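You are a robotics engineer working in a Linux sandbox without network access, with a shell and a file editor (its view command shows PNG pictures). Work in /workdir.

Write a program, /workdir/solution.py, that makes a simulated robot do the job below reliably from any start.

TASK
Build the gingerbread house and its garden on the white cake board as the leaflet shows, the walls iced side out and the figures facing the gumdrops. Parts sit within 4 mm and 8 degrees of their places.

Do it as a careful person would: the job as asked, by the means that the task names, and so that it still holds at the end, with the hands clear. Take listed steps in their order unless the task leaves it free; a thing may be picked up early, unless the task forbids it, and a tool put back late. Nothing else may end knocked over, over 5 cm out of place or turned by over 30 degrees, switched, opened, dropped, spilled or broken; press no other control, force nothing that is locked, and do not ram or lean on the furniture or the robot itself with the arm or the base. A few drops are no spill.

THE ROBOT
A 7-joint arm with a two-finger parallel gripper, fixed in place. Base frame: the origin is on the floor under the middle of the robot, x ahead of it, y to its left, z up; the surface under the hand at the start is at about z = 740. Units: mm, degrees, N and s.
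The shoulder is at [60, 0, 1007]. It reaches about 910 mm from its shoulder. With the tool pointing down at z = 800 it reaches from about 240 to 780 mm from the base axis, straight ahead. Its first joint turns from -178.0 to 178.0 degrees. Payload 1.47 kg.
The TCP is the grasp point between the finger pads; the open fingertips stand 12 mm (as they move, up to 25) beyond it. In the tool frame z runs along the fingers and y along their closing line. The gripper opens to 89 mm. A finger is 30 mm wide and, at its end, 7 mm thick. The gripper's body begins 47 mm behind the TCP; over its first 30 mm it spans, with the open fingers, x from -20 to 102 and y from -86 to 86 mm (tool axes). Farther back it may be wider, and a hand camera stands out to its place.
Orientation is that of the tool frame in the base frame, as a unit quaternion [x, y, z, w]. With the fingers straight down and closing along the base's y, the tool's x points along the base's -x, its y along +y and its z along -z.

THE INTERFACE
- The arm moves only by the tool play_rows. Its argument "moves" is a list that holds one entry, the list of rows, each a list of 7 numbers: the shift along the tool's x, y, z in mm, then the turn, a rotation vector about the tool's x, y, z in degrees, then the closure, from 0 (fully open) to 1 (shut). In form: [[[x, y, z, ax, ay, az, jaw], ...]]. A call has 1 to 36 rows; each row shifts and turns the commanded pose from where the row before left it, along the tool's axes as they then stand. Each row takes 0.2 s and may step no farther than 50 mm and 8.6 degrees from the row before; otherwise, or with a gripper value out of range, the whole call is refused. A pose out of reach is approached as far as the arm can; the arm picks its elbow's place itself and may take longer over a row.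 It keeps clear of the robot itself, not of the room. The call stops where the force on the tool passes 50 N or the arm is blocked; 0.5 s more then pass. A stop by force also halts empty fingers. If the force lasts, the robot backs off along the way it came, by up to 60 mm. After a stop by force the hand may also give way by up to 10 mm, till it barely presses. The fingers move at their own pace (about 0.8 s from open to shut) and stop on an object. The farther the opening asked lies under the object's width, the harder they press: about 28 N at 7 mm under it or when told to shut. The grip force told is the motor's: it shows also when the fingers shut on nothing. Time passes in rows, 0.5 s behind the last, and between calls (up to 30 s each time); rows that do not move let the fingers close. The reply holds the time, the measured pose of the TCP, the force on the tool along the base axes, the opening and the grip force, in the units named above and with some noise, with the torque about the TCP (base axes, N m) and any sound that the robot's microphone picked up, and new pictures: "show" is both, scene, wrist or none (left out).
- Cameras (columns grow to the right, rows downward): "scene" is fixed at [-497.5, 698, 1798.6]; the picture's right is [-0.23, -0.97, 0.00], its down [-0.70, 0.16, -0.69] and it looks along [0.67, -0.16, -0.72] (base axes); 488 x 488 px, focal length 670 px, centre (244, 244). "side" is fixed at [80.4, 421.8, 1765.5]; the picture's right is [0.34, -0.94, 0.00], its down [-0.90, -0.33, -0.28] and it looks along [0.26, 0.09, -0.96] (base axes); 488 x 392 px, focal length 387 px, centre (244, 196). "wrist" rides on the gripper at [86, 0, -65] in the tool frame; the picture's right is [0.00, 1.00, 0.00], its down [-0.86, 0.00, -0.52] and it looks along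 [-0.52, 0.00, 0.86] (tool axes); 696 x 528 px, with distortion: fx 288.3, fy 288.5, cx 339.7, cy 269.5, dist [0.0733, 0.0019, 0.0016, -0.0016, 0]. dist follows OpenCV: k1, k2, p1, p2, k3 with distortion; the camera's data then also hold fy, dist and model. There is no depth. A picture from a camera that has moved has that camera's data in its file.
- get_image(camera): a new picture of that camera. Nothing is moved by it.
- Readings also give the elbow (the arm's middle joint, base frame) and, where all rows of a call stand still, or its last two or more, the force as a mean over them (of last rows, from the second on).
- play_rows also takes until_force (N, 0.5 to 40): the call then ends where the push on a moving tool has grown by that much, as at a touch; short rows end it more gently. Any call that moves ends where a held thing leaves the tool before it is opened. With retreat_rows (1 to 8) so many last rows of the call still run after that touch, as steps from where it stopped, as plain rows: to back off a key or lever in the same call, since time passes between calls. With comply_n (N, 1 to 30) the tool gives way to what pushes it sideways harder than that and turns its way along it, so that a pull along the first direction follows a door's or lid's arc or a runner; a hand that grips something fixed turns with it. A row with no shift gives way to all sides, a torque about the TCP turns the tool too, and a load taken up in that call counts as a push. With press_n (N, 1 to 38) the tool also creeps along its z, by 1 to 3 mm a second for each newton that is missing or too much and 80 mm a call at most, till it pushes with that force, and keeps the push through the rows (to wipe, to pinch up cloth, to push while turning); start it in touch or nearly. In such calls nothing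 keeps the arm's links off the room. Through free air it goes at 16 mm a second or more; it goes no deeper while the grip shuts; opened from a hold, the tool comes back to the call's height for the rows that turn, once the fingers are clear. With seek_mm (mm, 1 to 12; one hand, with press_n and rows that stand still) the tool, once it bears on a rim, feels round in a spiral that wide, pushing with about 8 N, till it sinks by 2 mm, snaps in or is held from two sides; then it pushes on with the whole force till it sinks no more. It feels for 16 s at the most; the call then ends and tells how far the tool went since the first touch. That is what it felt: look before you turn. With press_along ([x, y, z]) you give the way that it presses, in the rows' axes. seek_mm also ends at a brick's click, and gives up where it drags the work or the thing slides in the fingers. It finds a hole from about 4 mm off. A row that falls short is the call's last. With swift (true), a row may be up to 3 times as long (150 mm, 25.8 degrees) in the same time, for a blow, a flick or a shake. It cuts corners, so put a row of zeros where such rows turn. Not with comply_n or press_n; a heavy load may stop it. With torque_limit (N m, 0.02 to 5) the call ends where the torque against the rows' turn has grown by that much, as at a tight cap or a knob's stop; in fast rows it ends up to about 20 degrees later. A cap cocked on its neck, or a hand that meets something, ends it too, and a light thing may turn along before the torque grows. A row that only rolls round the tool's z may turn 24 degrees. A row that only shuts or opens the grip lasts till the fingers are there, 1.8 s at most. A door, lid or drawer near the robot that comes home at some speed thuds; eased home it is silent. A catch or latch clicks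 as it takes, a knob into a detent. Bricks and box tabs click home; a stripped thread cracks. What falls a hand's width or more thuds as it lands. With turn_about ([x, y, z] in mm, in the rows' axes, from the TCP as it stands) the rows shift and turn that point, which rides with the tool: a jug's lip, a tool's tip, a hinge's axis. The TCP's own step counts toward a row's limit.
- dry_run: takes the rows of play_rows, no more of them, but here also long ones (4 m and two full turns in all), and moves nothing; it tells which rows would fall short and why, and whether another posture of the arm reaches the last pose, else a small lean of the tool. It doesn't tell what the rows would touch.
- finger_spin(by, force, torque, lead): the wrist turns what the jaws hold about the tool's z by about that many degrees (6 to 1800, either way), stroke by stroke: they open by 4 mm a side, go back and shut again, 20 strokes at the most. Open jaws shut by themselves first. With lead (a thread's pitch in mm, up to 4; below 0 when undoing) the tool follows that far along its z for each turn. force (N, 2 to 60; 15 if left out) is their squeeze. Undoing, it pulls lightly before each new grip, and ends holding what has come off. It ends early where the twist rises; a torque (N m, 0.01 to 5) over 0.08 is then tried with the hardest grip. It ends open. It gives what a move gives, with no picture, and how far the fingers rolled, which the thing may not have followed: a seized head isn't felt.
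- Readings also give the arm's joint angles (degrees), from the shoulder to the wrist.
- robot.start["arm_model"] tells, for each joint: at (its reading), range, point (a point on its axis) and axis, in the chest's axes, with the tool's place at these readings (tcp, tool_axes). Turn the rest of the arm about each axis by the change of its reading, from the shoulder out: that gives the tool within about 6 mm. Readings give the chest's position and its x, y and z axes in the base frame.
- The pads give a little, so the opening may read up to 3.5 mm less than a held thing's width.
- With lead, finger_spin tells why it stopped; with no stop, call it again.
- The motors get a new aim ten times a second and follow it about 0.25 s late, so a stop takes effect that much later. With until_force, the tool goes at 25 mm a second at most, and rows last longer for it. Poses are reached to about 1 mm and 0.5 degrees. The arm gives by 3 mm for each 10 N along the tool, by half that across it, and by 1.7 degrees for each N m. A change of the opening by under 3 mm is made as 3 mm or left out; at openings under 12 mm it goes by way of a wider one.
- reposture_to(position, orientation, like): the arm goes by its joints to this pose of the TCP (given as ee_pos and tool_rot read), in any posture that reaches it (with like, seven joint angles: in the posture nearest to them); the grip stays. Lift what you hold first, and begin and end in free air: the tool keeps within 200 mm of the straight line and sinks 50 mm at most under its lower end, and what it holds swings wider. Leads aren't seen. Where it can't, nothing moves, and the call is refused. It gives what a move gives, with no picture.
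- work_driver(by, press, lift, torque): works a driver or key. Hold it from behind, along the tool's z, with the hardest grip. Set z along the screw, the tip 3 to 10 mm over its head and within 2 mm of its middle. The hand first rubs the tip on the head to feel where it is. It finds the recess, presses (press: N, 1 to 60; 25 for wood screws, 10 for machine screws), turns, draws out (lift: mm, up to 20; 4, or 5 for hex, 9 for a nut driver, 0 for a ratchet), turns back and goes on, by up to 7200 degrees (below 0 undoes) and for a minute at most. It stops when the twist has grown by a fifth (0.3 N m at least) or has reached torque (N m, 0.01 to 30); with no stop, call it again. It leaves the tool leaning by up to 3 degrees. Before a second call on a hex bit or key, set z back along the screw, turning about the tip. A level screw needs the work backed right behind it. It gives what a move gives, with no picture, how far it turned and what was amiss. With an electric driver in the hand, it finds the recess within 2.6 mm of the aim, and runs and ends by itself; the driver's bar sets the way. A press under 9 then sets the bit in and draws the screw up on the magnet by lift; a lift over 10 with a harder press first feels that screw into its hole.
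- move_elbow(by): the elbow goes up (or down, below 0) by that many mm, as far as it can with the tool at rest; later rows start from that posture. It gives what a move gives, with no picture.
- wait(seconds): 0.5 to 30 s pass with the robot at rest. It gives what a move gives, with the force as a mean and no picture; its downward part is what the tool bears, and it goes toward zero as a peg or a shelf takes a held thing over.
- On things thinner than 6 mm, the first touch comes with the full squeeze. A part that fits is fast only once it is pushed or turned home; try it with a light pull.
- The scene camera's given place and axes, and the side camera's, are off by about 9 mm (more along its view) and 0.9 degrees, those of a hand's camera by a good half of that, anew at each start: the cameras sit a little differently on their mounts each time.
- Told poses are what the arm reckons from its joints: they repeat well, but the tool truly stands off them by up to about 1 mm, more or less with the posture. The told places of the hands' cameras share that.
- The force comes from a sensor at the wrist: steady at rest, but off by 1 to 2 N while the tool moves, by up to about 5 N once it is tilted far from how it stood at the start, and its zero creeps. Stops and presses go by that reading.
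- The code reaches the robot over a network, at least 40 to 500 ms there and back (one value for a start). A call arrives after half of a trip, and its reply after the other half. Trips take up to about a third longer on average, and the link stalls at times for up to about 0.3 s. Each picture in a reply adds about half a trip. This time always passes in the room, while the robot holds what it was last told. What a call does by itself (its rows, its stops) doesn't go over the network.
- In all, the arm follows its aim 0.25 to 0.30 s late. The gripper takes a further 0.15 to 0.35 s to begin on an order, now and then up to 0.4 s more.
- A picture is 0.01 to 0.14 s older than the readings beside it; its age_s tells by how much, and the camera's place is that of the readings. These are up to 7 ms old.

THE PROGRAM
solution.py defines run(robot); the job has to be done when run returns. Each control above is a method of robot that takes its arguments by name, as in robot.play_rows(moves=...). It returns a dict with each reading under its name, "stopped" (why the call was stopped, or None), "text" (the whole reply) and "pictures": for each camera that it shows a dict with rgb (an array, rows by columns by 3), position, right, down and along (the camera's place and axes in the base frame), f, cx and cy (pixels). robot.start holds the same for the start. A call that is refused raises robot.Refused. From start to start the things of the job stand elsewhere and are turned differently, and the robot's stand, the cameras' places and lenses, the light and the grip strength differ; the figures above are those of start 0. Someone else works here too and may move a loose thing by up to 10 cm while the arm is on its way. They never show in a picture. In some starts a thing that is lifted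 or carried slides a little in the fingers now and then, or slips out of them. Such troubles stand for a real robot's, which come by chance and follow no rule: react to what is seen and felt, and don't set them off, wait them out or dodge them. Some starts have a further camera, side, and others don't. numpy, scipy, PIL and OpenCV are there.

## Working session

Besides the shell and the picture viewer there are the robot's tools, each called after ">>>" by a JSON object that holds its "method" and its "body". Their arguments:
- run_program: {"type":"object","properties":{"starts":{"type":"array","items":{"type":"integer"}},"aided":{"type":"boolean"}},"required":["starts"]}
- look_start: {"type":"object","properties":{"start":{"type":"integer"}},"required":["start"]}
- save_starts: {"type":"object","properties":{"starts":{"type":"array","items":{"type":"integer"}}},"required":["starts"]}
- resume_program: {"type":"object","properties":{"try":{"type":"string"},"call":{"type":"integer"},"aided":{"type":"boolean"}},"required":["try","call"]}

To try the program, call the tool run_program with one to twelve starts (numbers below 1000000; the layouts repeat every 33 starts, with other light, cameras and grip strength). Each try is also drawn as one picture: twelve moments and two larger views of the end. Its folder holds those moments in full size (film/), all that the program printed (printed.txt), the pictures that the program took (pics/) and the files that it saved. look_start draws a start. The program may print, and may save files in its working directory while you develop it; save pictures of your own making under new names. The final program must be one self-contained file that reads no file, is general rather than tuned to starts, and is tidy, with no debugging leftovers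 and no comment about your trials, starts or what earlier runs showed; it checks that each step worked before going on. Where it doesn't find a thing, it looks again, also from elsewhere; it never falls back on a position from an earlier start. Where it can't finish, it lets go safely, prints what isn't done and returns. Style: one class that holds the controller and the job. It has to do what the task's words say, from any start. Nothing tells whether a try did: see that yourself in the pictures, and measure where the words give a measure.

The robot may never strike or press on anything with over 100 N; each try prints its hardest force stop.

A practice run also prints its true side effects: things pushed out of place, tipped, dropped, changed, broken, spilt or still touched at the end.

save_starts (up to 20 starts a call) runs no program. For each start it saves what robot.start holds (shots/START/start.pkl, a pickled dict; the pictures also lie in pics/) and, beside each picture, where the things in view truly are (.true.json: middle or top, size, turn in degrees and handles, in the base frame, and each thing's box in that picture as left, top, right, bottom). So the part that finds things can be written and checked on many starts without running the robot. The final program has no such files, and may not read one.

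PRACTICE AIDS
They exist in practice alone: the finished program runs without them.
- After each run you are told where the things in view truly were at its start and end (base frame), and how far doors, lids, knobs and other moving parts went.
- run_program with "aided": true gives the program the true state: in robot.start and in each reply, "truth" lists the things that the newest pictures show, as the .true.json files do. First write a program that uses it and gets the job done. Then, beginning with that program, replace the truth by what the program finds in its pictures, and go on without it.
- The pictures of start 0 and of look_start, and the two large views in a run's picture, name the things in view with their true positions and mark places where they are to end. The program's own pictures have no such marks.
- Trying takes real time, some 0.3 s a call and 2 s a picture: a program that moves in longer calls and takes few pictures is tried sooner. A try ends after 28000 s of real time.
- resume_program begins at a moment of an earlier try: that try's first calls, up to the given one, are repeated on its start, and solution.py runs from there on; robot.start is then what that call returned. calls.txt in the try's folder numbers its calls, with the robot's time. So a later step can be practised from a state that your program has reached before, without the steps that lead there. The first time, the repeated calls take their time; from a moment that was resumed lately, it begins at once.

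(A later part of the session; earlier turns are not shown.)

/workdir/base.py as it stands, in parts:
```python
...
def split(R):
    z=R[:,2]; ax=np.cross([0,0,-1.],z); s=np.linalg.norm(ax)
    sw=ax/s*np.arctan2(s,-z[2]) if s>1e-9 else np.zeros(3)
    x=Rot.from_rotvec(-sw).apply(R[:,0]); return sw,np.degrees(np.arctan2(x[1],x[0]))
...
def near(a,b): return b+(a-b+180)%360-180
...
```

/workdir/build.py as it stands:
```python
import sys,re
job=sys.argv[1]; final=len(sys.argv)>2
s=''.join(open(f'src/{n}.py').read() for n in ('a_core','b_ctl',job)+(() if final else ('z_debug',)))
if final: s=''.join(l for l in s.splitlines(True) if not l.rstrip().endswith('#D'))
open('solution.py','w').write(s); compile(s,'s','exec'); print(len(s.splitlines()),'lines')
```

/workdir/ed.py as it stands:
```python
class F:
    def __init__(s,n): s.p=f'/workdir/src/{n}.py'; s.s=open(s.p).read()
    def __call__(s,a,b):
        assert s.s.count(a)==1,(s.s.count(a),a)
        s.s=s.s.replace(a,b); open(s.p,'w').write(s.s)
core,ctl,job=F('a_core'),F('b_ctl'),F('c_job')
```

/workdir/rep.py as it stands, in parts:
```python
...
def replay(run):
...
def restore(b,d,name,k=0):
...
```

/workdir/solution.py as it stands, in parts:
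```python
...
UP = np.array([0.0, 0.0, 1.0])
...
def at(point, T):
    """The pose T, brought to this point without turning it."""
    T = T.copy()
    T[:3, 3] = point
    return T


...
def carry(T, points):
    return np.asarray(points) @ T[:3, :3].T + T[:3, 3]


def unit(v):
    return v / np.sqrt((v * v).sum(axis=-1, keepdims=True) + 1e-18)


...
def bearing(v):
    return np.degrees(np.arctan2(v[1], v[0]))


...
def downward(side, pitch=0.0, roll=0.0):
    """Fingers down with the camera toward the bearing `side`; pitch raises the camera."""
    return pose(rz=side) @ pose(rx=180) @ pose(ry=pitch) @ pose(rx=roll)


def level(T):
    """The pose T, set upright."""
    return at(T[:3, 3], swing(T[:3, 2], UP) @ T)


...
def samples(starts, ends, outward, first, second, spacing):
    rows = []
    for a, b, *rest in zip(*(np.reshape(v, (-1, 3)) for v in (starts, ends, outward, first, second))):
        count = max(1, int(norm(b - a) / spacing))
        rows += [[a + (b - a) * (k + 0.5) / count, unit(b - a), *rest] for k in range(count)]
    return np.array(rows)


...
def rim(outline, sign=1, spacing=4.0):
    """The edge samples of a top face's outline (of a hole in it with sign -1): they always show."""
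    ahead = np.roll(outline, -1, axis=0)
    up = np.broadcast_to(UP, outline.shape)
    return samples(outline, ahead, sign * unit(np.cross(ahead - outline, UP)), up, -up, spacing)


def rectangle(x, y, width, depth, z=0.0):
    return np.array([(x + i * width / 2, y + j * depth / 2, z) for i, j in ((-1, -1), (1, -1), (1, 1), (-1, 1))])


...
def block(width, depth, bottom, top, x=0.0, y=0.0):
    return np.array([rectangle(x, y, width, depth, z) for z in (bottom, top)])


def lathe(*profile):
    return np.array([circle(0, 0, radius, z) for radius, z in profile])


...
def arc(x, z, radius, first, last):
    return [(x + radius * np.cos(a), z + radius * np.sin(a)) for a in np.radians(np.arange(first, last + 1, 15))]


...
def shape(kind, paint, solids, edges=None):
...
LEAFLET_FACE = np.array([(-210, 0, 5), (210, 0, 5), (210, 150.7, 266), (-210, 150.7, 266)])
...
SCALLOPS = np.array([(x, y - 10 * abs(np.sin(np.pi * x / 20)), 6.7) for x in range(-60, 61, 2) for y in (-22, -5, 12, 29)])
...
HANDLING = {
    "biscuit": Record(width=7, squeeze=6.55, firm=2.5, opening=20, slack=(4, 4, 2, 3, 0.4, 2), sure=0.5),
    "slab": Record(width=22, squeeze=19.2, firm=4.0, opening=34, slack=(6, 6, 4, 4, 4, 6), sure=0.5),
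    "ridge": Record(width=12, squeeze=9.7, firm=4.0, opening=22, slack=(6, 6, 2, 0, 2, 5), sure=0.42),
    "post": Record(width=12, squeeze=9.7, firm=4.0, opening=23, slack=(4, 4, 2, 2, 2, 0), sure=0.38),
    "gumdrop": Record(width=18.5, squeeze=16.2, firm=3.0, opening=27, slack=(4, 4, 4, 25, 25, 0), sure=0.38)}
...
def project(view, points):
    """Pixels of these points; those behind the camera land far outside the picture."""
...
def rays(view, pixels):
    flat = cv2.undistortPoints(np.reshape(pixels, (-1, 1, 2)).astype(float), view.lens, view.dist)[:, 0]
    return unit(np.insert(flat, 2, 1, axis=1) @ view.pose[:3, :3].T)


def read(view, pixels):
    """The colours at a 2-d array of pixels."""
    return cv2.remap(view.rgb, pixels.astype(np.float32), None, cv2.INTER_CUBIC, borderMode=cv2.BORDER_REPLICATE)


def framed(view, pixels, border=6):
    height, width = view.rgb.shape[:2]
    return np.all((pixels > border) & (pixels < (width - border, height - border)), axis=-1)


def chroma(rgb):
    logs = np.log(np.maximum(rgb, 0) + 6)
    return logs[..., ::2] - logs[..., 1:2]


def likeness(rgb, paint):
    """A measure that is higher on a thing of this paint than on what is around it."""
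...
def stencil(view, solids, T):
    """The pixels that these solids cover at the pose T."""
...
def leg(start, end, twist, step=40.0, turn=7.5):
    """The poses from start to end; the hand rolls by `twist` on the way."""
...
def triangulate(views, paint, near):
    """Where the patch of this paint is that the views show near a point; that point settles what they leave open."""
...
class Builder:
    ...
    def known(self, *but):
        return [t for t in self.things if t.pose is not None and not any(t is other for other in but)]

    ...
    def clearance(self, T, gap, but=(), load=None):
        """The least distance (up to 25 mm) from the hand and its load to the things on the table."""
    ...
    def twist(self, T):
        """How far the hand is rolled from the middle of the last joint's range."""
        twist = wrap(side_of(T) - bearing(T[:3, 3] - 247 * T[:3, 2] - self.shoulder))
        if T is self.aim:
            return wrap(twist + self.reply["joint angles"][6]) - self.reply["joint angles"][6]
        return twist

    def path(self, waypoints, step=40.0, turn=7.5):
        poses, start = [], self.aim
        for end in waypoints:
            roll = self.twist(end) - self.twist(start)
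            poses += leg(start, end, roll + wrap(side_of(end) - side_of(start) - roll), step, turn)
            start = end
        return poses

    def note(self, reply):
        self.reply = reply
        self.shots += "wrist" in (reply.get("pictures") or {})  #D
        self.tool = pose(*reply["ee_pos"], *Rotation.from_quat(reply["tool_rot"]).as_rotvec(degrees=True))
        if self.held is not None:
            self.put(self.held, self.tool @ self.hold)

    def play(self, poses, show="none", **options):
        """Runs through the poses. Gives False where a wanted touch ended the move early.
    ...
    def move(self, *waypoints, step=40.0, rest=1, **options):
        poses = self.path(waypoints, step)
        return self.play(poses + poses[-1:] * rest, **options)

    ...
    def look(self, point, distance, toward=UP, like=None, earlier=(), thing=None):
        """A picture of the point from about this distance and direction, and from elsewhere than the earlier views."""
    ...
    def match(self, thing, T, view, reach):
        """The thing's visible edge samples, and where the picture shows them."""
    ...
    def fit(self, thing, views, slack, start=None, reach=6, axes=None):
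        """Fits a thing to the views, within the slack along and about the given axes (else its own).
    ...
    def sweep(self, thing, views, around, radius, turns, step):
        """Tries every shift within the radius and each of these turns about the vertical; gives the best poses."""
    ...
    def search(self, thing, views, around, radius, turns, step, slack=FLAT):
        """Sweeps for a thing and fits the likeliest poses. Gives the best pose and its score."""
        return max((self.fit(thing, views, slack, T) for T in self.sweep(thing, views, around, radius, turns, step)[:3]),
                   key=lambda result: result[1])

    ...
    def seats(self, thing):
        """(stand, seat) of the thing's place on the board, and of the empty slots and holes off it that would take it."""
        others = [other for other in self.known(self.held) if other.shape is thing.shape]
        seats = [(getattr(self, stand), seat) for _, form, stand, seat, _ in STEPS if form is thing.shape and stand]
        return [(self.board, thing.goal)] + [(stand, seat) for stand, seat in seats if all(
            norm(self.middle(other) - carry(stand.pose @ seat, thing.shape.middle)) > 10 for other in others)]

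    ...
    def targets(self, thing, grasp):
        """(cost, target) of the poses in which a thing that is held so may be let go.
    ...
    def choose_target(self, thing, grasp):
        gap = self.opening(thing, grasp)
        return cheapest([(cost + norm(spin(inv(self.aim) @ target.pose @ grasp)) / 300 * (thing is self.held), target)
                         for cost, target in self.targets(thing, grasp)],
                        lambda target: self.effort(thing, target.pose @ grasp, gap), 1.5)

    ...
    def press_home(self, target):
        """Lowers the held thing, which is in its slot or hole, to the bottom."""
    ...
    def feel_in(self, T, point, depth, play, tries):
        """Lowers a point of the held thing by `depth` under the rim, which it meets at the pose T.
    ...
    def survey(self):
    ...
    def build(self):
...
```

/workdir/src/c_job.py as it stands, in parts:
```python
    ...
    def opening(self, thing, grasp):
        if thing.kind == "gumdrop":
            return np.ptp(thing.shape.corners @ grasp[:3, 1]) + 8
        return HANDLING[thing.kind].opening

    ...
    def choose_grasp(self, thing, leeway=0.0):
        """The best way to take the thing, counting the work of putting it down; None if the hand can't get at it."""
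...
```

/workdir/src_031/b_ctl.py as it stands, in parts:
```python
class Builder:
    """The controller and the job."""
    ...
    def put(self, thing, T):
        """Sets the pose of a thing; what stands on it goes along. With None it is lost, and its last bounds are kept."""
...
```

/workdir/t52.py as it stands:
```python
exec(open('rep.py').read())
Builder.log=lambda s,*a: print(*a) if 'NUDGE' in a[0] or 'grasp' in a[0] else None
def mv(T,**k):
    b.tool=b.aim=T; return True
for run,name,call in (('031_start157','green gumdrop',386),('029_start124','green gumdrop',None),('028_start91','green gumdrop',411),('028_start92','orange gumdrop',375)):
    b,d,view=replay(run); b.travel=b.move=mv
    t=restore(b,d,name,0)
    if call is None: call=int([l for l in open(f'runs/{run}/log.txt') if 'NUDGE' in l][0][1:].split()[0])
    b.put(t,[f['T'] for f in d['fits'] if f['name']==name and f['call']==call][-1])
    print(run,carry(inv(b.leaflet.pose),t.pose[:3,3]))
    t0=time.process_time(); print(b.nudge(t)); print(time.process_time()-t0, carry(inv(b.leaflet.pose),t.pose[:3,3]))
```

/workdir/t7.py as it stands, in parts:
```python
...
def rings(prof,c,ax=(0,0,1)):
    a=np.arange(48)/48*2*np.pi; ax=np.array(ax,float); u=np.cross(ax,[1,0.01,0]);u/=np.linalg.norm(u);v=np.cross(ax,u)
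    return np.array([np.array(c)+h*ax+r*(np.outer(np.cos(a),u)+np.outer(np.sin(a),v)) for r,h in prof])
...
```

>>> {"method": "resume_program", "body": {"try": "031_start157", "call": 384}}

```text
start 157: the program ran to its end; ended at 995 s after 46 calls; force stops 0; side effects: none; picture: runs/032_start157/film.png
truly, at the start (base frame, mm): slotted cake board middle [410.0, 382.0, 748.0], turned -45.0 degrees; back gable middle [235.0, 677.0, 804.0], turned -45.0 degrees; door gable middle [186.0, 627.0, 804.0], turned -45.0 degrees; gingerbread wall middle [121.0, 593.0, 779.0], turned -45.0 degrees; gingerbread wall middle [211.0, 503.0, 779.0], turned -45.0 degrees; gingerbread tree middle [330.0, 582.0, 786.0], turned -45.0 degrees; gingerbread tree middle [281.0, 532.0, 786.0], turned -45.0 degrees; gingerbread man middle [156.0, 467.0, 779.0], turned -45.0 degrees; gingerbread snowman middle [85.0, 537.0, 780.0], turned -45.0 degrees; roof slab middle [638.0, 256.0, 767.0], turned -45.0 degrees; roof slab middle [574.0, 192.0, 767.0], turned -45.0 degrees; long candy stick middle [523.0, 141.0, 768.0], turned 45.0 degrees; short candy stick middle [742.0, 170.0, 775.0], turned 135.0 degrees; short candy stick middle [709.0, 136.0, 775.0], turned 135.0 degrees; short candy stick middle [675.0, 102.0, 775.0], turned 135.0 degrees; short candy stick middle [641.0, 68.0, 775.0], turned 135.0 degrees
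truly, at the end (base frame, mm): slotted cake board middle [410.0, 382.0, 748.0], turned -45.0 degrees; back gable middle [474.0, 446.0, 804.0], turned 135.0 degrees; door gable middle [402.0, 375.0, 804.0], turned -45.0 degrees; gingerbread wall middle [476.0, 375.0, 779.0], turned 45.0 degrees; gingerbread wall middle [401.0, 445.0, 779.0], turned -135.0 degrees; gingerbread tree middle [500.0, 327.0, 786.0], turned -45.0 degrees; gingerbread tree middle [355.0, 472.0, 786.0], turned -45.0 degrees; gingerbread man middle [310.0, 411.0, 779.0], turned -45.0 degrees; gingerbread snowman middle [439.0, 282.0, 780.0], turned -45.0 degrees; roof slab middle [466.0, 382.0, 844.0], turned 45.0 degrees; roof slab middle [409.0, 438.0, 844.0], turned -135.0 degrees; long candy stick middle [438.0, 410.0, 869.0], turned 135.0 degrees; short candy stick middle [399.0, 320.0, 776.0], turned 120.0 degrees; short candy stick middle [348.0, 370.0, 776.0], turned 148.0 degrees; short candy stick middle [550.0, 366.0, 776.0], turned 105.0 degrees; short candy stick middle [395.0, 522.0, 776.0], turned -180.0 degrees
['orange gumdrop', 'purple gumdrop']
cpu 6 calls 45 shots 15
```

```bash
cd /workdir && grep -v refresh runs/032_start157/log.txt | cut -c1-170
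```

```text
[0 888s] == green gumdrop 0
[2 897s]   gumdrop green gumdrop [379.49 170.41  -7.54] axis [-0.25 -0.97 -0.05] 0.81 next 0.62
[2 897s]   grasp green gumdrop 59.48 side -15.0 tilt 16.0 span 630.78 room 1.71 [-7.   -0.   23.96] 36.0
[2 897s] tight way -0.75 10.07
[3 904s]   measure green gumdrop [798.27 234.08 749.05] [-0.48 -0.11  0.21] [-1.04  0.32  0.  ] 0.77 (0.886073038781914, 46)
[5 909s]   down [-0.52 -0.37  0.4 ] None [-0.1, -0.1, 0.4]
[7 911s]   grip 20.06 22.0 4.5
[8 912s]   lifted 4.9 [-0.1, 0.0, 0.2]
[8 912s]   place green gumdrop tray side 60.0 tilt 0.0 room 10.17 lean 75.87 767.23
[8 912s] tight way -0.33 2.56
[9 917s]   hold 0.72 [ 0.01 -0.09  0.03] [0.01 0.   0.  ] loose 0.75 [-0.57 -0.11  0.61] [ 0.02 -0.08  0.01] 5.4
[12 922s]   laid [ 0.15  0.03 -0.6 ] STOP [0.1, 0.1, 0.7]
[14 925s] == green gumdrop 1
[16 932s]   gumdrop green gumdrop [299.62 -34.72   8.66] axis [ 0.87 -0.5  -0.03] 0.88 next 0.5
[16 932s]   grasp green gumdrop 28.25 side 150.08 tilt 60.0 span 546.77 room 1.76 [-10.     0.    21.46] 19.42
[17 937s]   measure green gumdrop [597.03 145.44 764.78] [0. 0. 0.] [-0.01  0.05  0.  ] 0.89 (0.9228817737353048, 46)
[19 942s]   down [-0.18  0.39 -0.16] None [-0.1, 0.0, 0.0]
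[21 944s]   grip 16.2 18.2 4.1
[22 945s]   lifted 3.8 [-0.1, -0.2, -0.1]
[22 945s]   place green gumdrop tray side 150.0 tilt 10.0 room 4.41 lean 22.63 768.21
[23 949s]   hold 0.63 [-0.07 -0.06 -0.04] [ 0.   -0.01  0.01] loose 0.65 [-0.8  -0.08  0.62] [0.01 0.1  0.02] 3.9
[26 954s]   laid [-0.34 -0.1  -0.87] STOP [-0.1, 0.0, 0.4]
[28 958s] == green gumdrop 2
[30 964s]   gumdrop green gumdrop [293.13 -31.54   9.02] axis [0.02 0.02 1.  ] 0.86 next 0.58
[30 964s]   grasp green gumdrop 1.7 side 45.0 tilt 0.0 span 480.72 room 5.94 [ 0.    0.   21.46] 0.05
[31 966s]   measure green gumdrop [594.68 152.31 765.18] [-0.01  0.02  0.04] [-0.01 -0.39  0.  ] 0.89 (0.9680451601856174, 44)
[33 970s]   down [ 0.12 -0.09  0.04] None [0.0, 0.0, 0.6]
[35 973s]   grip 16.2 18.2 5.5
[36 974s]   lifted 5.1 [-0.2, 0.0, 0.2]
[36 974s]   place green gumdrop board side 45.0 tilt 1.12 room 2.67 lean 0.0 762.61
[37 978s]   hold 0.73 [-0.01  0.01 -0.01] [-0.  0. -0.] loose 0.74 [-0.02  0.01 -0.02] [-0.   0.1 -0. ] 5.0
[41 984s]   laid [ 0.16  0.07 -0.03] None [-0.4, -0.1, 0.2]
[44 989s] unwind [139.8, 24.1, -104.8, 108.1, 23.8, 79.5, 28.9]
[44 992s] unwound [47.3, -3.8, 0.6, 109.2, 0.3, 74.6, 48.0] []
[45 995s]   tight green gumdrop [ 0.26  0.26 -1.06] [ 0.31  0.03 -0.  ] 0.83 loose 0.84
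[45 995s]   CHECK green gumdrop [ 0.26  0.26 -1.06] [ 0.31  0.03 -0.  ] 0.83
```

```bash
cd /workdir; cp -r src src_032; python build.py c_job final; awk 'length>120{print FNR": "$0}' solution.py; python -m pyflakes solution.py 2>&1 | head; tail -5 solution.py; python - <<'E'
import ast,re
s=open('/workdir/solution.py').read(); t=ast.parse(s)
names=[n.name for n in ast.walk(t) if isinstance(n,ast.FunctionDef)]+[x.id for n in t.body if isinstance(n,ast.Assign) for x in n.targets if isinstance(x,ast.Name)]
print('once:',[n for n in names if len(re.findall(r'\b'+n+r'\b',s))<2])
print('nodoc:',[n.name for n in t.body if isinstance(n,ast.FunctionDef) and not ast.get_docstring(n)],[n.name for c in t.body if isinstance(c,ast.ClassDef) for n in c.body if isinstance(n,ast.FunctionDef) and not ast.get_docstring(n)])
for f in ast.walk(t):
    if isinstance(f,ast.FunctionDef):
        st={n.id for n in ast.walk(f) if isinstance(n,ast.Name) and isinstance(n.ctx,ast.Store)}|{a.arg for a in f.args.args}
        ld={n.id for n in ast.walk(f) if isinstance(n,ast.Name) and isinstance(n.ctx,ast.Load)}
        u=st-ld-{'_','self'}
        if u: print(f.name,u)
E
```

```text
1662 lines
182: LEAFLET = shape("leaflet", "wood", [np.array([LEAFLET_FACE, LEAFLET_FACE * (1, 1.06, 0)])], rim(LEAFLET_FACE, spacing=6.0))
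185: TREE = biscuit((13, 0), (13, 19), (23, 19), (23, 20.5), (11.8, 38.6), (17.9, 38.6), (17.9, 40), (7.7, 56.4), (11.8, 56.4),
187: MAN = biscuit((13, 0), (13, 13), (17.7, 14.2), (17.7, 21), (9.6, 35.3), (21.2, 35.3), (22.7, 36.8), (22.7, 43.8), (7.7, 47.8),
195: SCALLOPS = np.array([(x, y - 10 * abs(np.sin(np.pi * x / 20)), 6.7) for x in range(-60, 61, 2) for y in (-22, -5, 12, 29)])
274:            np.concatenate([rectangle(35, 0, 4, 30, -115), rectangle(35, 0, 4, 30, -135), *block(4, 30, -108, -90, x=85)]),
349:         for face in [rings[0], rings[-1], *np.stack([rings[:-1], ahead[:-1], ahead[1:], rings[1:]], axis=2).reshape(-1, 4, 2)]:
482:                        low=None, high=None, on=stand and getattr(self, stand), seat=seat, goal=goal, done=False, misses=0)
487:         """Sets the pose of a thing; what stands on it goes along. With None it is lost, and its last bounds are kept."""
654:         return at((*place, max(self.floor + 45, self.table + 300)), downward(out + np.clip(self.twist(self.aim), -100, 100)))
689:         lens = np.array([[picture["f"], 0, picture["cx"]], [0, picture.get("fy", picture["f"]), picture["cy"]], [0, 0, 1]])
816:         return max((self.fit(thing, views, slack, T) for T in self.sweep(thing, views, around, radius, turns, step)[:3]),
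842:                                    (self.tray, (290, -20, 0), (290, -20, 0)), (self.rack, (-290, -20, 0), (-290, -20, 0))):
874:                 found = [m for view in views if (m := self.match(self.board, start @ pose(*x[:6]), seen(view, x), reach))]
943:         paint, height, size = {"ginger": ("red", 15, 430), "candy": ("red", 6, 70)}.get(thing.paint, (thing.paint, 10, 340))
946:             mask = sum(stencil(view, other.shape.solids, other.pose) for other in self.known(thing) if other.kind != "base")
963:         T, score = max((self.search(thing, views, pose(*(knob - 15 * UP)), 20, range(0, 180, 4), 2, (6, 6, 8, 12, 12, 6))
967:             return sum(np.sum(likeness(read(view, pixels[None])[0], "white")[framed(view, pixels) & framed(view, pixels[::-1])])
975:         leans = [(0, 0), (180, 0), *itertools.product([90], range(0, 360, 45)), *itertools.product([45, 135], range(0, 360, 90))]
976:         fits = [self.fit(thing, views, HANDLING["gumdrop"].slack, pose(*centre, rz=side) @ pose(ry=lean), 8) for lean, side in leans]
982:         poses = [stand.pose @ seat for stand, seat in self.seats(thing) if norm((stand.pose @ seat)[:2, 3] - near[:2]) < 60]
1009:         views = [self.look(carry(self.tray.pose, (x, y, 0)), 300) for x, y in ((-130, 60), (-90, -110), (110, -90), (110, 90))]
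1034:                 (-140, 60), (-140, -110), (60, -150), (160, -60), (160, 100), (0, 150), (-300, -130), (-300, 150), (-460, 0))]:
1053:                 grasp = inv(thing.pose) @ at(thing.pose[:3, 3], downward(side, pitch, roll)) @ pose(shift, 0, depth - tip)
1098:         """(stand, seat) of the thing's place on the board, and of the empty slots and holes off it that would take it."""
1125:                     awkward = 4 * abs(T[:3, 2] @ unit(spot - self.shoulder)) + 3 * (T[:3, 2] @ self.board.pose[:3, 0] < 0)
1126:                     targets.append((cost + rank / 2 + awkward * (cost >= 30), Record(pose=T, stand=self.tray if way else self.board)))
1207:             strokes.append((abs(pitch) / 10 + abs(roll - 20) / 15 + abs(aside) / 4 + sum(map(self.strain, stroke)), stroke))
1262:         pull = pose(*(-20 * (self.tray.pose[:3, 0] * np.sign(x) if abs(x) > abs(y) else self.tray.pose[:3, 1] * np.sign(y))))
1391:         slid, score = self.fit(thing, [view], (0.6 if thing.kind == "post" else 3, 0.3, 3, 0.3, 3, 0.3), reach=14, axes=pads)
1472:             self.press_home(self.feel_in(target @ pose(z=10), (0, 0, 0), 4.5, play, 9 if thing.kind == "post" else 4) @ target)
1494:         self.move(pose(*(-(5.5 if self.held.kind == 'gumdrop' else 7) * up)) @ self.aim, step=0.8, until_force=0.9, rest=0)
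1658:         print(f"Not done: {', '.join(left)}. Last trouble: {self.trouble}." if left else "The house and its garden are built.")
python3.13: No module named pyflakes
        print(f"Not done: {', '.join(left)}. Last trouble: {self.trouble}." if left else "The house and its garden are built.")


def run(robot):
    Builder(robot).build()
once: ['run', '__init__']
nodoc: ['carry', 'unit', 'angle', 'bearing', 'wrap', 'samples', 'rectangle', 'circle', 'block', 'lathe', 'arc', 'shape', 'biscuit', 'mirrored', 'rays', 'framed', 'chroma', 'is_red', 'run'] ['__init__', 'add', 'known', 'middle', 'path', 'note', 'move', 'set_gap', 'view', 'view_from', 'latest', 'fit_slab', 'fit_gumdrop', 'opening', 'choose_target', 'lift', 'survey', 'build']
find_stands {'attempt'}
fit_gumdrop {'score'}
feel_in {'attempt'}
insert {'free'}
assemble {'attempt'}
```

```bash
cd /workdir && python - <<'E'
from ed import *
# ---- core
core('''LEAFLET = shape("leaflet", "wood", [np.array([LEAFLET_FACE, LEAFLET_FACE * (1, 1.06, 0)])], rim(LEAFLET_FACE, spacing=6.0))''',
'''LEAFLET = shape("leaflet", "wood", [np.array([LEAFLET_FACE, LEAFLET_FACE * (1, 1.06, 0)])],
                rim(LEAFLET_FACE, spacing=6.0))''')
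core('''(17.9, 40), (7.7, 56.4), (11.8, 56.4),
               (11.8, 58), (0.7, 78.8))''','''(17.9, 40), (7.7, 56.4),
               (11.8, 56.4), (11.8, 58), (0.7, 78.8))''')
core('''(22.7, 43.8), (7.7, 47.8),
              *arc(''','''(22.7, 43.8),
              (7.7, 47.8), *arc(''')
core('''SCALLOPS = np.array([(x, y - 10 * abs(np.sin(np.pi * x / 20)), 6.7) for x in range(-60, 61, 2) for y in (-22, -5, 12, 29)])''',
'''SCALLOPS = np.array([(x, y - 10 * abs(np.sin(np.pi * x / 20)), 6.7)        # the icing on a roof slab
                     for x in range(-60, 61, 2) for y in (-22, -5, 12, 29)])''')
core('''rectangle(35, 0, 4, 30, -135), *block(4, 30, -108, -90, x=85)]),''','''rectangle(35, 0, 4, 30, -135),
                           *block(4, 30, -108, -90, x=85)]),''')
core('''        for face in [rings[0], rings[-1], *np.stack([rings[:-1], ahead[:-1], ahead[1:], rings[1:]], axis=2).reshape(-1, 4, 2)]:
''','''        sides = np.stack([rings[:-1], ahead[:-1], ahead[1:], rings[1:]], axis=2).reshape(-1, 4, 2)
        for face in [rings[0], rings[-1], *sides]:
''')
core('''def carry(T, points):
''','''def carry(T, points):
    """These points, moved by the pose T."""
''')
core('''def samples(starts, ends, outward, first, second, spacing):
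''','''def samples(starts, ends, outward, first, second, spacing):
    """Edge samples at about this spacing along each of the straight edges."""
''')
core('''def lathe(*profile):
''','''def lathe(*profile):
    """A round solid from its (radius, height) pairs."""
''')
core('''def shape(kind, paint, solids, edges=None):
''','''def shape(kind, paint, solids, edges=None):
    """The model of a thing: solids that hide and block, and the edges that are sought in pictures."""
''')
core('''def rays(view, pixels):
''','''def rays(view, pixels):
    """The lines of sight through these pixels, in the base frame."""
''')
core('''def chroma(rgb):
''','''def chroma(rgb):
    """Colour without brightness: (log red/green, log blue/green)."""
''')
# ---- ctl
ctl('''        thing = Record(name=name, shape=form, kind=form.kind, paint=form.paint or name.split()[0], pose=None,
                       low=None, high=None, on=stand and getattr(self, stand), seat=seat, goal=goal, done=False, misses=0)
''','''        """Adds a thing whose pose is not known yet; `misses` counts the failed tries to set it down."""
        thing = Record(name=name, shape=form, kind=form.kind, paint=form.paint or name.split()[0],
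                       pose=None, low=None, high=None, on=stand and getattr(self, stand), seat=seat, goal=goal,
                       done=False, misses=0)
''')
ctl('''"""Sets the pose of a thing; what stands on it goes along. With None it is lost, and its last bounds are kept."""''',
'''"""Sets the pose of a thing; what stands on it goes along. With None it is lost, but its bounds are kept."""''')
ctl('''        return at((*place, max(self.floor + 45, self.table + 300)), downward(out + np.clip(self.twist(self.aim), -100, 100)))''',
'''        height = max(self.floor + 45, self.table + 300)
        return at((*place, height), downward(out + np.clip(self.twist(self.aim), -100, 100)))''')
ctl('''        lens = np.array([[picture["f"], 0, picture["cx"]], [0, picture.get("fy", picture["f"]), picture["cy"]], [0, 0, 1]])''',
'''        fx, fy = picture["f"], picture.get("fy", picture["f"])
        lens = np.array([[fx, 0, picture["cx"]], [0, fy, picture["cy"]], [0, 0, 1]])''')
ctl('''        return max((self.fit(thing, views, slack, T) for T in self.sweep(thing, views, around, radius, turns, step)[:3]),
                   key=lambda result: result[1])''','''        likeliest = self.sweep(thing, views, around, radius, turns, step)[:3]
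        return max((self.fit(thing, views, slack, T) for T in likeliest), key=lambda result: result[1])''')
ctl('''                                   (self.tray, (290, -20, 0), (290, -20, 0)), (self.rack, (-290, -20, 0), (-290, -20, 0))):
            around, own = level(self.board.pose) @ pose(*place), []
            for attempt in range(4):''','''                                   (self.tray, (290, -20, 0), (290, -20, 0)),
                                   (self.rack, (-290, -20, 0), (-290, -20, 0))):
            around, own = level(self.board.pose) @ pose(*place), []
            for _ in range(4):''')
ctl('''                found = [m for view in views if (m := self.match(self.board, start @ pose(*x[:6]), seen(view, x), reach))]''',
'''                T = start @ pose(*x[:6])
                found = [m for view in views if (m := self.match(self.board, T, seen(view, x), reach))]''')
ctl('''    def path(self, waypoints, step=40.0, turn=7.5):
''','''    def path(self, waypoints, step=40.0, turn=7.5):
        """One pose for each row, through the waypoints; the hand rolls the way that its last joint allows."""
''')
ctl('''    def note(self, reply):
''','''    def note(self, reply):
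        """Takes in the robot's readings."""
''')
ctl('''    def view(self, camera, picture):
''','''    def view(self, camera, picture):
        """A white-balanced picture with its camera's pose and lens."""
''')
# ---- job
job('''        paint, height, size = {"ginger": ("red", 15, 430), "candy": ("red", 6, 70)}.get(thing.paint, (thing.paint, 10, 340))
''','''        marks = {"ginger": ("red", 15, 430), "candy": ("red", 6, 70)}
        paint, height, size = marks.get(thing.paint, (thing.paint, 10, 340))
''')
job('''            mask = sum(stencil(view, other.shape.solids, other.pose) for other in self.known(thing) if other.kind != "base")
''','''            mask = sum(stencil(view, other.shape.solids, other.pose)
                       for other in self.known(thing) if other.kind != "base")
''')
job('''        T, score = max((self.search(thing, views, pose(*(knob - 15 * UP)), 20, range(0, 180, 4), 2, (6, 6, 8, 12, 12, 6))
''','''        """Fits a slab whose knob is near this point. The icing tells which of its long edges is the upper one."""
        slack = (6, 6, 8, 12, 12, 6)
        T, score = max((self.search(thing, views, pose(*(knob - 15 * UP)), 20, range(0, 180, 4), 2, slack)
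''')
job('''            return sum(np.sum(likeness(read(view, pixels[None])[0], "white")[framed(view, pixels) & framed(view, pixels[::-1])])
                       for view in views for pixels in [project(view, carry(T, SCALLOPS))])
''','''            total = 0.0
            for view in views:
                pixels = project(view, carry(T, SCALLOPS))
                seen = framed(view, pixels) & framed(view, pixels[::-1])
                total += np.sum(likeness(read(view, pixels[None])[0], "white")[seen])
            return total
''')
job('''        centre = triangulate(views, thing.paint, near)
        leans = [(0, 0), (180, 0), *itertools.product([90], range(0, 360, 45)), *itertools.product([45, 135], range(0, 360, 90))]
        fits = [self.fit(thing, views, HANDLING["gumdrop"].slack, pose(*centre, rz=side) @ pose(ry=lean), 8) for lean, side in leans]
        T, score = max(fits, key=lambda result: result[1])
''','''        """Fits a gumdrop that stands, lies or is upside down near this point."""
        centre, slack = triangulate(views, thing.paint, near), HANDLING["gumdrop"].slack
        leans = [(0, 0), (180, 0), *itertools.product([90], range(0, 360, 45)),
                 *itertools.product([45, 135], range(0, 360, 90))]
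        fits = [self.fit(thing, views, slack, pose(*centre, rz=side) @ pose(ry=lean), 8) for lean, side in leans]
        T, _ = max(fits, key=lambda result: result[1])
''')
job('''self.board.pose[:3, :3].T @ T[:3, 2], score, "next"''','''self.board.pose[:3, :3].T @ T[:3, 2], _, "next"''')
job('''        return self.fit(thing, views, HANDLING["gumdrop"].slack, T, 3)''','''        return self.fit(thing, views, slack, T, 3)''')
job('''        poses = [stand.pose @ seat for stand, seat in self.seats(thing) if norm((stand.pose @ seat)[:2, 3] - near[:2]) < 60]
''','''        seats = [stand.pose @ seat for stand, seat in self.seats(thing)]
        poses = [T for T in seats if norm(T[:2, 3] - near[:2]) < 60]
''')
job('''        views = [self.look(carry(self.tray.pose, (x, y, 0)), 300) for x, y in ((-130, 60), (-90, -110), (110, -90), (110, 90))]
''','''        views = [self.look(carry(self.tray.pose, (x, y, 0)), 300)
                 for x, y in ((-130, 60), (-90, -110), (110, -90), (110, 90))]
''')
job('''        for place in [last] + [carry(self.tray.pose, (x, y, 0)) for x, y in (
                (-140, 60), (-140, -110), (60, -150), (160, -60), (160, 100), (0, 150), (-300, -130), (-300, 150), (-460, 0))]:
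''','''        tour = ((-140, 60), (-140, -110), (60, -150), (160, -60), (160, 100), (0, 150),
                (-300, -130), (-300, 150), (-460, 0))
        for place in [last] + [carry(self.tray.pose, (x, y, 0)) for x, y in tour]:
''')
job('''                grasp = inv(thing.pose) @ at(thing.pose[:3, 3], downward(side, pitch, roll)) @ pose(shift, 0, depth - tip)
''','''                T = at(thing.pose[:3, 3], downward(side, pitch, roll)) @ pose(shift, 0, depth - tip)
                grasp = inv(thing.pose) @ T
''')
job('''"""(stand, seat) of the thing's place on the board, and of the empty slots and holes off it that would take it."""''',
'''"""(stand, seat) of the thing's place on the board, and of the other empty seats that would take it."""''')
job('''                    awkward = 4 * abs(T[:3, 2] @ unit(spot - self.shoulder)) + 3 * (T[:3, 2] @ self.board.pose[:3, 0] < 0)
                    targets.append((cost + rank / 2 + awkward * (cost >= 30), Record(pose=T, stand=self.tray if way else self.board)))
''','''                    axis = T[:3, 2]
                    awkward = 4 * abs(axis @ unit(spot - self.shoulder)) + 3 * (axis @ self.board.pose[:3, 0] < 0)
                    target = Record(pose=T, stand=self.tray if way else self.board)
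                    targets.append((cost + rank / 2 + awkward * (cost >= 30), target))
''')
job('''            strokes.append((abs(pitch) / 10 + abs(roll - 20) / 15 + abs(aside) / 4 + sum(map(self.strain, stroke)), stroke))
''','''            cost = abs(pitch) / 10 + abs(roll - 20) / 15 + abs(aside) / 4 + sum(map(self.strain, stroke))
            strokes.append((cost, stroke))
''')
job('''        pull = pose(*(-20 * (self.tray.pose[:3, 0] * np.sign(x) if abs(x) > abs(y) else self.tray.pose[:3, 1] * np.sign(y))))
''','''        toward = self.tray.pose[:3, 0] * np.sign(x) if abs(x) > abs(y) else self.tray.pose[:3, 1] * np.sign(y)
        pull = pose(*(-20 * toward))
''')
job('''        slid, score = self.fit(thing, [view], (0.6 if thing.kind == "post" else 3, 0.3, 3, 0.3, 3, 0.3), reach=14, axes=pads)
''','''        slack = (0.6 if thing.kind == "post" else 3, 0.3, 3, 0.3, 3, 0.3)
        slid, score = self.fit(thing, [view], slack, reach=14, axes=pads)
''')
job('''            play = (0.55, 0.55) if thing.kind == "post" else (1.1, 0.8)
            self.press_home(self.feel_in(target @ pose(z=10), (0, 0, 0), 4.5, play, 9 if thing.kind == "post" else 4) @ target)
''','''            play, tries = ((0.55, 0.55), 9) if thing.kind == "post" else ((1.1, 0.8), 4)
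            self.press_home(self.feel_in(target @ pose(z=10), (0, 0, 0), 4.5, play, tries) @ target)
''')
job('''        self.move(pose(*(-(5.5 if self.held.kind == 'gumdrop' else 7) * up)) @ self.aim, step=0.8, until_force=0.9, rest=0)
''','''        depth = 5.5 if self.held.kind == "gumdrop" else 7
        self.move(pose(*(-depth * up)) @ self.aim, step=0.8, until_force=0.9, rest=0)
''')
job('''        print(f"Not done: {', '.join(left)}. Last trouble: {self.trouble}." if left else "The house and its garden are built.")
''','''        if left:
            print(f"Not done: {', '.join(left)}. Last trouble: {self.trouble}.")
        else:
            print("The house and its garden are built.")
''')
job('''        for attempt in range(tries):''','''        for _ in range(tries):''')
job('''        free = self.play(self.path(steps, 1.5, 1.2), until_force=2.5)
        self.log("  slid in", free,''','''        self.play(self.path(steps, 1.5, 1.2), until_force=2.5)
        self.log("  slid in", not self.reply["stopped"],''')
job('''        for attempt in range(8):
            self.log("==", thing.name, attempt)  #D''','''        for _ in range(8):
            self.log("==", thing.name, _)  #D''')
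job('''    def choose_target(self, thing, grasp):
''','''    def choose_target(self, thing, grasp):
        """(cost, target) of the best place to let go of a thing that is held so."""
''')
job('''    def survey(self):
''','''    def survey(self):
        """Maps the table afresh, from high up at first, and calibrates the hand camera."""
''')
job('''    def build(self):
''','''    def build(self):
        """The whole job: the walls, the roof, then the ridge and the garden. Ends with the hand clear."""
''')
job('''        except (RuntimeError, self.robot.Refused) as error:''','''        except (RuntimeError, ValueError, self.robot.Refused) as error:''')
job('''        T = downward(bearing(self.tray.pose[:3, 3]))
        depth = -carry(T @ self.hold, self.held.shape.corners)[:, 2].min()
        thing = self.held
''','''        thing, T = self.held, downward(bearing(self.tray.pose[:3, 3]))
        depth = -carry(T @ self.hold, thing.shape.corners)[:, 2].min()
''')
job('''            rooms = itertools.chain((self.clearance(pose(z=z) @ start, 0) for z in (0, 12, 30, 55)),
                                    (self.clearance(T, 0, (thing,)) for T in leg(start, end, 0, step=4)))
            room = 25.0
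            for other in rooms:
                room = min(room, other)
                if room < 0.8:
                    return np.inf
            return 3 / room
''','''            room = min(self.clearance(pose(z=z) @ start, 0) for z in (0, 12, 30, 55))
            if room > 0.8:
                room = min(room, *(self.clearance(T, 0, (thing,)) for T in leg(start, end, 0, step=4)))
            return 3 / room if room > 0.8 else np.inf
''')
E
python build.py c_job final; awk 'length>120{print FNR": "$0}' solution.py; grep -n -E "self\.log|#D|self\.draw\(|self\.extra|traceback|pickle|open\(" solution.py; python t52.py 2>&1 | cut -c1-150 | tail -6
```

```text
1702 lines
028_start92 [196.36 -10.16   7.94]
  grasp orange gumdrop 30.601717256702646 side 105.0 tilt 59.999999999999986 span 611.7087830893754 room 1.9003522189086652 [-10.    -0.    21.46] 20.
  grasp orange gumdrop 30.634645274235833 side 105.0 tilt 59.999999999999986 span 605.5387175582566 room 1.9003522189086652 [-10.    -0.    21.46] 20.
  NUDGE [44.5  -0.06  0.  ] [-10.4  -21.    24.07] 14.999999999999998 0.9805020365863192 1.7411809548974588
True
2.3558744480000016 [236.25  -7.21   7.94]
```

```bash
cd /workdir && cat > t55.py <<'E'
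exec(open('rep.py').read())
from multiprocessing import Pool
Builder.log=lambda s,*a: None
def one(run):
    out=[]; n=0
    b,d,view=replay(run); L=open(f'runs/{run}/log.txt').read().split('\n')
    seen={}
    for i,l in enumerate(L):
        if '== ' in l and 'gumdrop' in l:
            name=' '.join(l.split('== ')[1].split()[:2]); k=seen.get(name,0)
            blk=[]
            for m in L[i+1:]:
                if '== ' in m: break
                blk.append(m)
            g=[m for m in blk if '  gumdrop ' in m]
            if not g: continue
            seen[name]=k+1
            call=int(g[0][1:].split()[0])
            try: t=restore(b,d,name,k)
            except IndexError: continue
            F=[f['T'] for f in d['fits'] if f['name']==name and f['call']==call]
            if not F: continue
            b.put(t,F[-1]); gr=b.choose_grasp(t); n+=1
            what='PULL' if any('PULL' in m for m in blk) else 'NUDGE' if any('NUDGE' in m for m in blk) else ''
            if gr is None: out.append((run,name,k,what,'none')); continue
            T=t.pose@gr; roll=np.degrees(np.arcsin(T[2,1]))
            if abs(roll)>5 or what: out.append((run,name,k,what,round(roll),'across',round(abs(gr[2,1]),2),'up',round(t.pose[2,2],2),'room',round(b.clearance(T,b.opening(t,gr),(t,)),1)))
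    return n,out
runs=[r.split('/')[1] for r in sorted(glob.glob('runs/02[89]_*')+glob.glob('runs/031_*'))]
with Pool(4) as p: R=p.map(one,runs)
print(sum(n for n,_ in R))
for _,o in R:
    for x in o:
        if not (x[0] in('031_start157','029_start124','028_start91') and x[2]>0): print(*x)
E
time python t55.py
```

```text
338
028_start52 purple gumdrop 0 PULL none
028_start91 yellow gumdrop 0 PULL 0 across 0.03 up 0.99 room 1.0
028_start91 green gumdrop 0 NUDGE 16 across 0.98 up -0.06 room 2.3
028_start92 orange gumdrop 0 NUDGE -16 across 0.2 up -0.06 room 2.2
028_start92 orange gumdrop 1 NUDGE -16 across 0.14 up -0.06 room 2.2
028_start95 yellow gumdrop 0 PULL none
029_start124 green gumdrop 0 NUDGE -16 across 0.97 up -0.05 room 2.8
029_start72 yellow gumdrop 0 PULL none
031_start157 yellow gumdrop 0 PULL none
031_start157 green gumdrop 0 NUDGE 16 across 0.97 up -0.02 room 2.0
031_start85 purple gumdrop 0 PULL none
real	0m59.867s
user	1m56.402s
sys	0m0.131s
```

```bash
cd /workdir && python mkresume.py 028_start92 "orange gumdrop" 0
```

```text
1782 lines
951.4 [['377', '951.4', 's', 'play_rows']]
```

>>> {"method": "resume_program", "body": {"try": "028_start92", "call": 377}}

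```text
start 92: the program ran to its end; ended at 1058 s after 43 calls; force stops 0; side effects: none; picture: runs/033_start92/film.png
truly, at the start (base frame, mm): slotted cake board middle [410.0, 311.0, 748.0], turned -45.0 degrees; back gable middle [235.0, 606.0, 804.0], turned -45.0 degrees; door gable middle [186.0, 556.0, 804.0], turned -45.0 degrees; gingerbread wall middle [121.0, 523.0, 779.0], turned -45.0 degrees; gingerbread wall middle [211.0, 432.0, 779.0], turned -45.0 degrees; gingerbread tree middle [330.0, 511.0, 786.0], turned -45.0 degrees; gingerbread tree middle [281.0, 462.0, 786.0], turned -45.0 degrees; gingerbread man middle [156.0, 396.0, 779.0], turned -45.0 degrees; gingerbread snowman middle [85.0, 467.0, 780.0], turned -45.0 degrees; roof slab middle [603.0, 265.0, 767.0], turned 133.0 degrees; roof slab middle [574.0, 122.0, 767.0], turned -45.0 degrees; long candy stick middle [523.0, 70.0, 768.0], turned 45.0 degrees; short candy stick middle [742.0, 99.0, 775.0], turned 135.0 degrees; short candy stick middle [709.0, 65.0, 775.0], turned 135.0 degrees; short candy stick middle [675.0, 31.0, 775.0], turned 135.0 degrees; short candy stick middle [641.0, -3.0, 775.0], turned 135.0 degrees
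truly, at the end (base frame, mm): slotted cake board middle [410.0, 311.0, 748.0], turned -45.0 degrees; back gable middle [473.0, 375.0, 804.0], turned 135.0 degrees; door gable middle [403.0, 304.0, 804.0], turned -45.0 degrees; gingerbread wall middle [475.0, 303.0, 779.0], turned 45.0 degrees; gingerbread wall middle [401.0, 376.0, 779.0], turned -135.0 degrees; gingerbread tree middle [500.0, 256.0, 786.0], turned -45.0 degrees; gingerbread tree middle [355.0, 401.0, 786.0], turned -45.0 degrees; gingerbread man middle [310.0, 341.0, 779.0], turned -45.0 degrees; gingerbread snowman middle [440.0, 211.0, 780.0], turned -45.0 degrees; roof slab middle [410.0, 368.0, 844.0], turned -135.0 degrees; roof slab middle [467.0, 311.0, 844.0], turned 45.0 degrees; long candy stick middle [438.0, 339.0, 869.0], turned 135.0 degrees; short candy stick middle [399.0, 249.0, 776.0], turned 105.0 degrees; short candy stick middle [348.0, 301.0, 776.0], turned 150.0 degrees; short candy stick middle [550.0, 295.0, 776.0], turned 150.0 degrees; short candy stick middle [394.0, 451.0, 776.0], turned -165.0 degrees
['purple gumdrop']
cpu 5 calls 43 shots 15
```

```bash
cd /workdir && grep -v refresh runs/033_start92/log.txt | cut -c1-170
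```

```text
[0 951s] == orange gumdrop 0
[2 960s]   gumdrop orange gumdrop [382.03 172.16  -7.17] axis [ 0.09 -0.99 -0.09] 0.88 next 0.57
[2 960s]   grasp orange gumdrop 48.14 side -75.0 tilt 16.0 span 625.02 room 1.96 [-10.    -0.    23.96] 30.3
[3 966s]   measure orange gumdrop [801.86 163.74 748.58] [-0.1  -0.05 -0.02] [ 0.08 -0.52  0.  ] 0.88 (0.952451517190533, 39)
[5 971s]   down [0.13 0.24 0.47] None [-0.2, -1.2, -0.5]
[7 974s]   grip 16.2 19.1 6.1
[8 976s]   lifted 6.6 [0.0, -1.2, -0.7]
[8 976s]   place orange gumdrop tray side -30.0 tilt 0.0 room 9.01 lean 92.63 765.15
[9 979s]   hold 0.48 [-0.08  0.08 -0.09] [-0.01 -0.04 -0.01] loose 0.49 [-0.61  0.11  0.2 ] [-0.02  0.04 -0.01] 6.3
[12 985s]   laid [ 0.43 -0.29  0.29] STOP [0.0, -1.1, -0.1]
[14 989s] == orange gumdrop 1
[16 994s]   gumdrop orange gumdrop [281.05 -36.01   8.91] axis [ 0.8  -0.59 -0.06] 0.77 next 0.43
[16 994s]   grasp orange gumdrop 28.67 side 143.62 tilt 60.0 span 522.44 room 1.69 [-10.    -0.    21.46] 19.6
[17 1001s]   measure orange gumdrop [583.42  87.68 764.68] [-0.12  0.02 -0.12] [-0.78 -2.92 -0.  ] 0.83 (0.934577555932061, 46)
[19 1006s]   down [-0.32  0.81 -0.02] None [-0.1, -0.4, -0.4]
[21 1008s]   grip 16.2 18.2 3.9
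[22 1010s]   lifted 4.1 [-0.1, -0.8, -0.4]
[22 1010s]   place orange gumdrop tray side 150.0 tilt 10.0 room 3.5 lean 20.82 767.92
[23 1014s]   hold 0.39 [ 0.14 -0.06  0.13] [0.   0.03 0.01] loose 0.47 [-1.44 -0.01  1.95] [0.   1.56 0.  ] 3.8
[26 1019s]   laid [-0.09  0.21 -0.45] None [0.1, -1.2, -0.3]
[28 1023s] == orange gumdrop 2
[30 1030s]   gumdrop orange gumdrop [273.39 -31.59   9.75] axis [0.03 0.03 1.  ] 0.8 next 0.58
[30 1030s]   grasp orange gumdrop 1.72 side 45.0 tilt 0.0 span 454.58 room 6.17 [-0.    0.   21.46] 0.08
[31 1032s]   measure orange gumdrop [581.2   96.11 765.38] [ 0.1   0.01 -0.02] [ 0.03 -1.03  0.  ] 0.85 (0.9612435927813902, 40)
[33 1037s]   down [-0.2   0.51  0.64] None [0.1, -0.9, -0.4]
[35 1040s]   grip 16.2 18.2 4.7
[36 1041s]   lifted 5.0 [-0.1, -1.0, -0.4]
[36 1041s]   place orange gumdrop board side 75.0 tilt 1.55 room 2.46 lean 0.0 762.14
[36 1041s] tight way -2.45 10.99
[37 1045s]   hold 0.77 [ 0.08 -0.06  0.04] [0.01 0.03 0.  ] loose 0.81 [ 0.61 -0.08 -0.53] [0.01 0.47 0.  ] 4.7
[40 1051s]   laid [ 0.17  0.32 -0.34] None [0.1, -0.9, -0.5]
[43 1058s]   tight orange gumdrop [-0.4   0.16 -0.84] [0.05 0.3  0.  ] 0.87 loose 0.89
[43 1058s]   CHECK orange gumdrop [-0.4   0.16 -0.84] [0.05 0.3  0.  ] 0.87
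```

```bash
cd /workdir && python build.py c_job final && cp solution.py final_034.py && cp -r src src_034
```

```text
1702 lines
```

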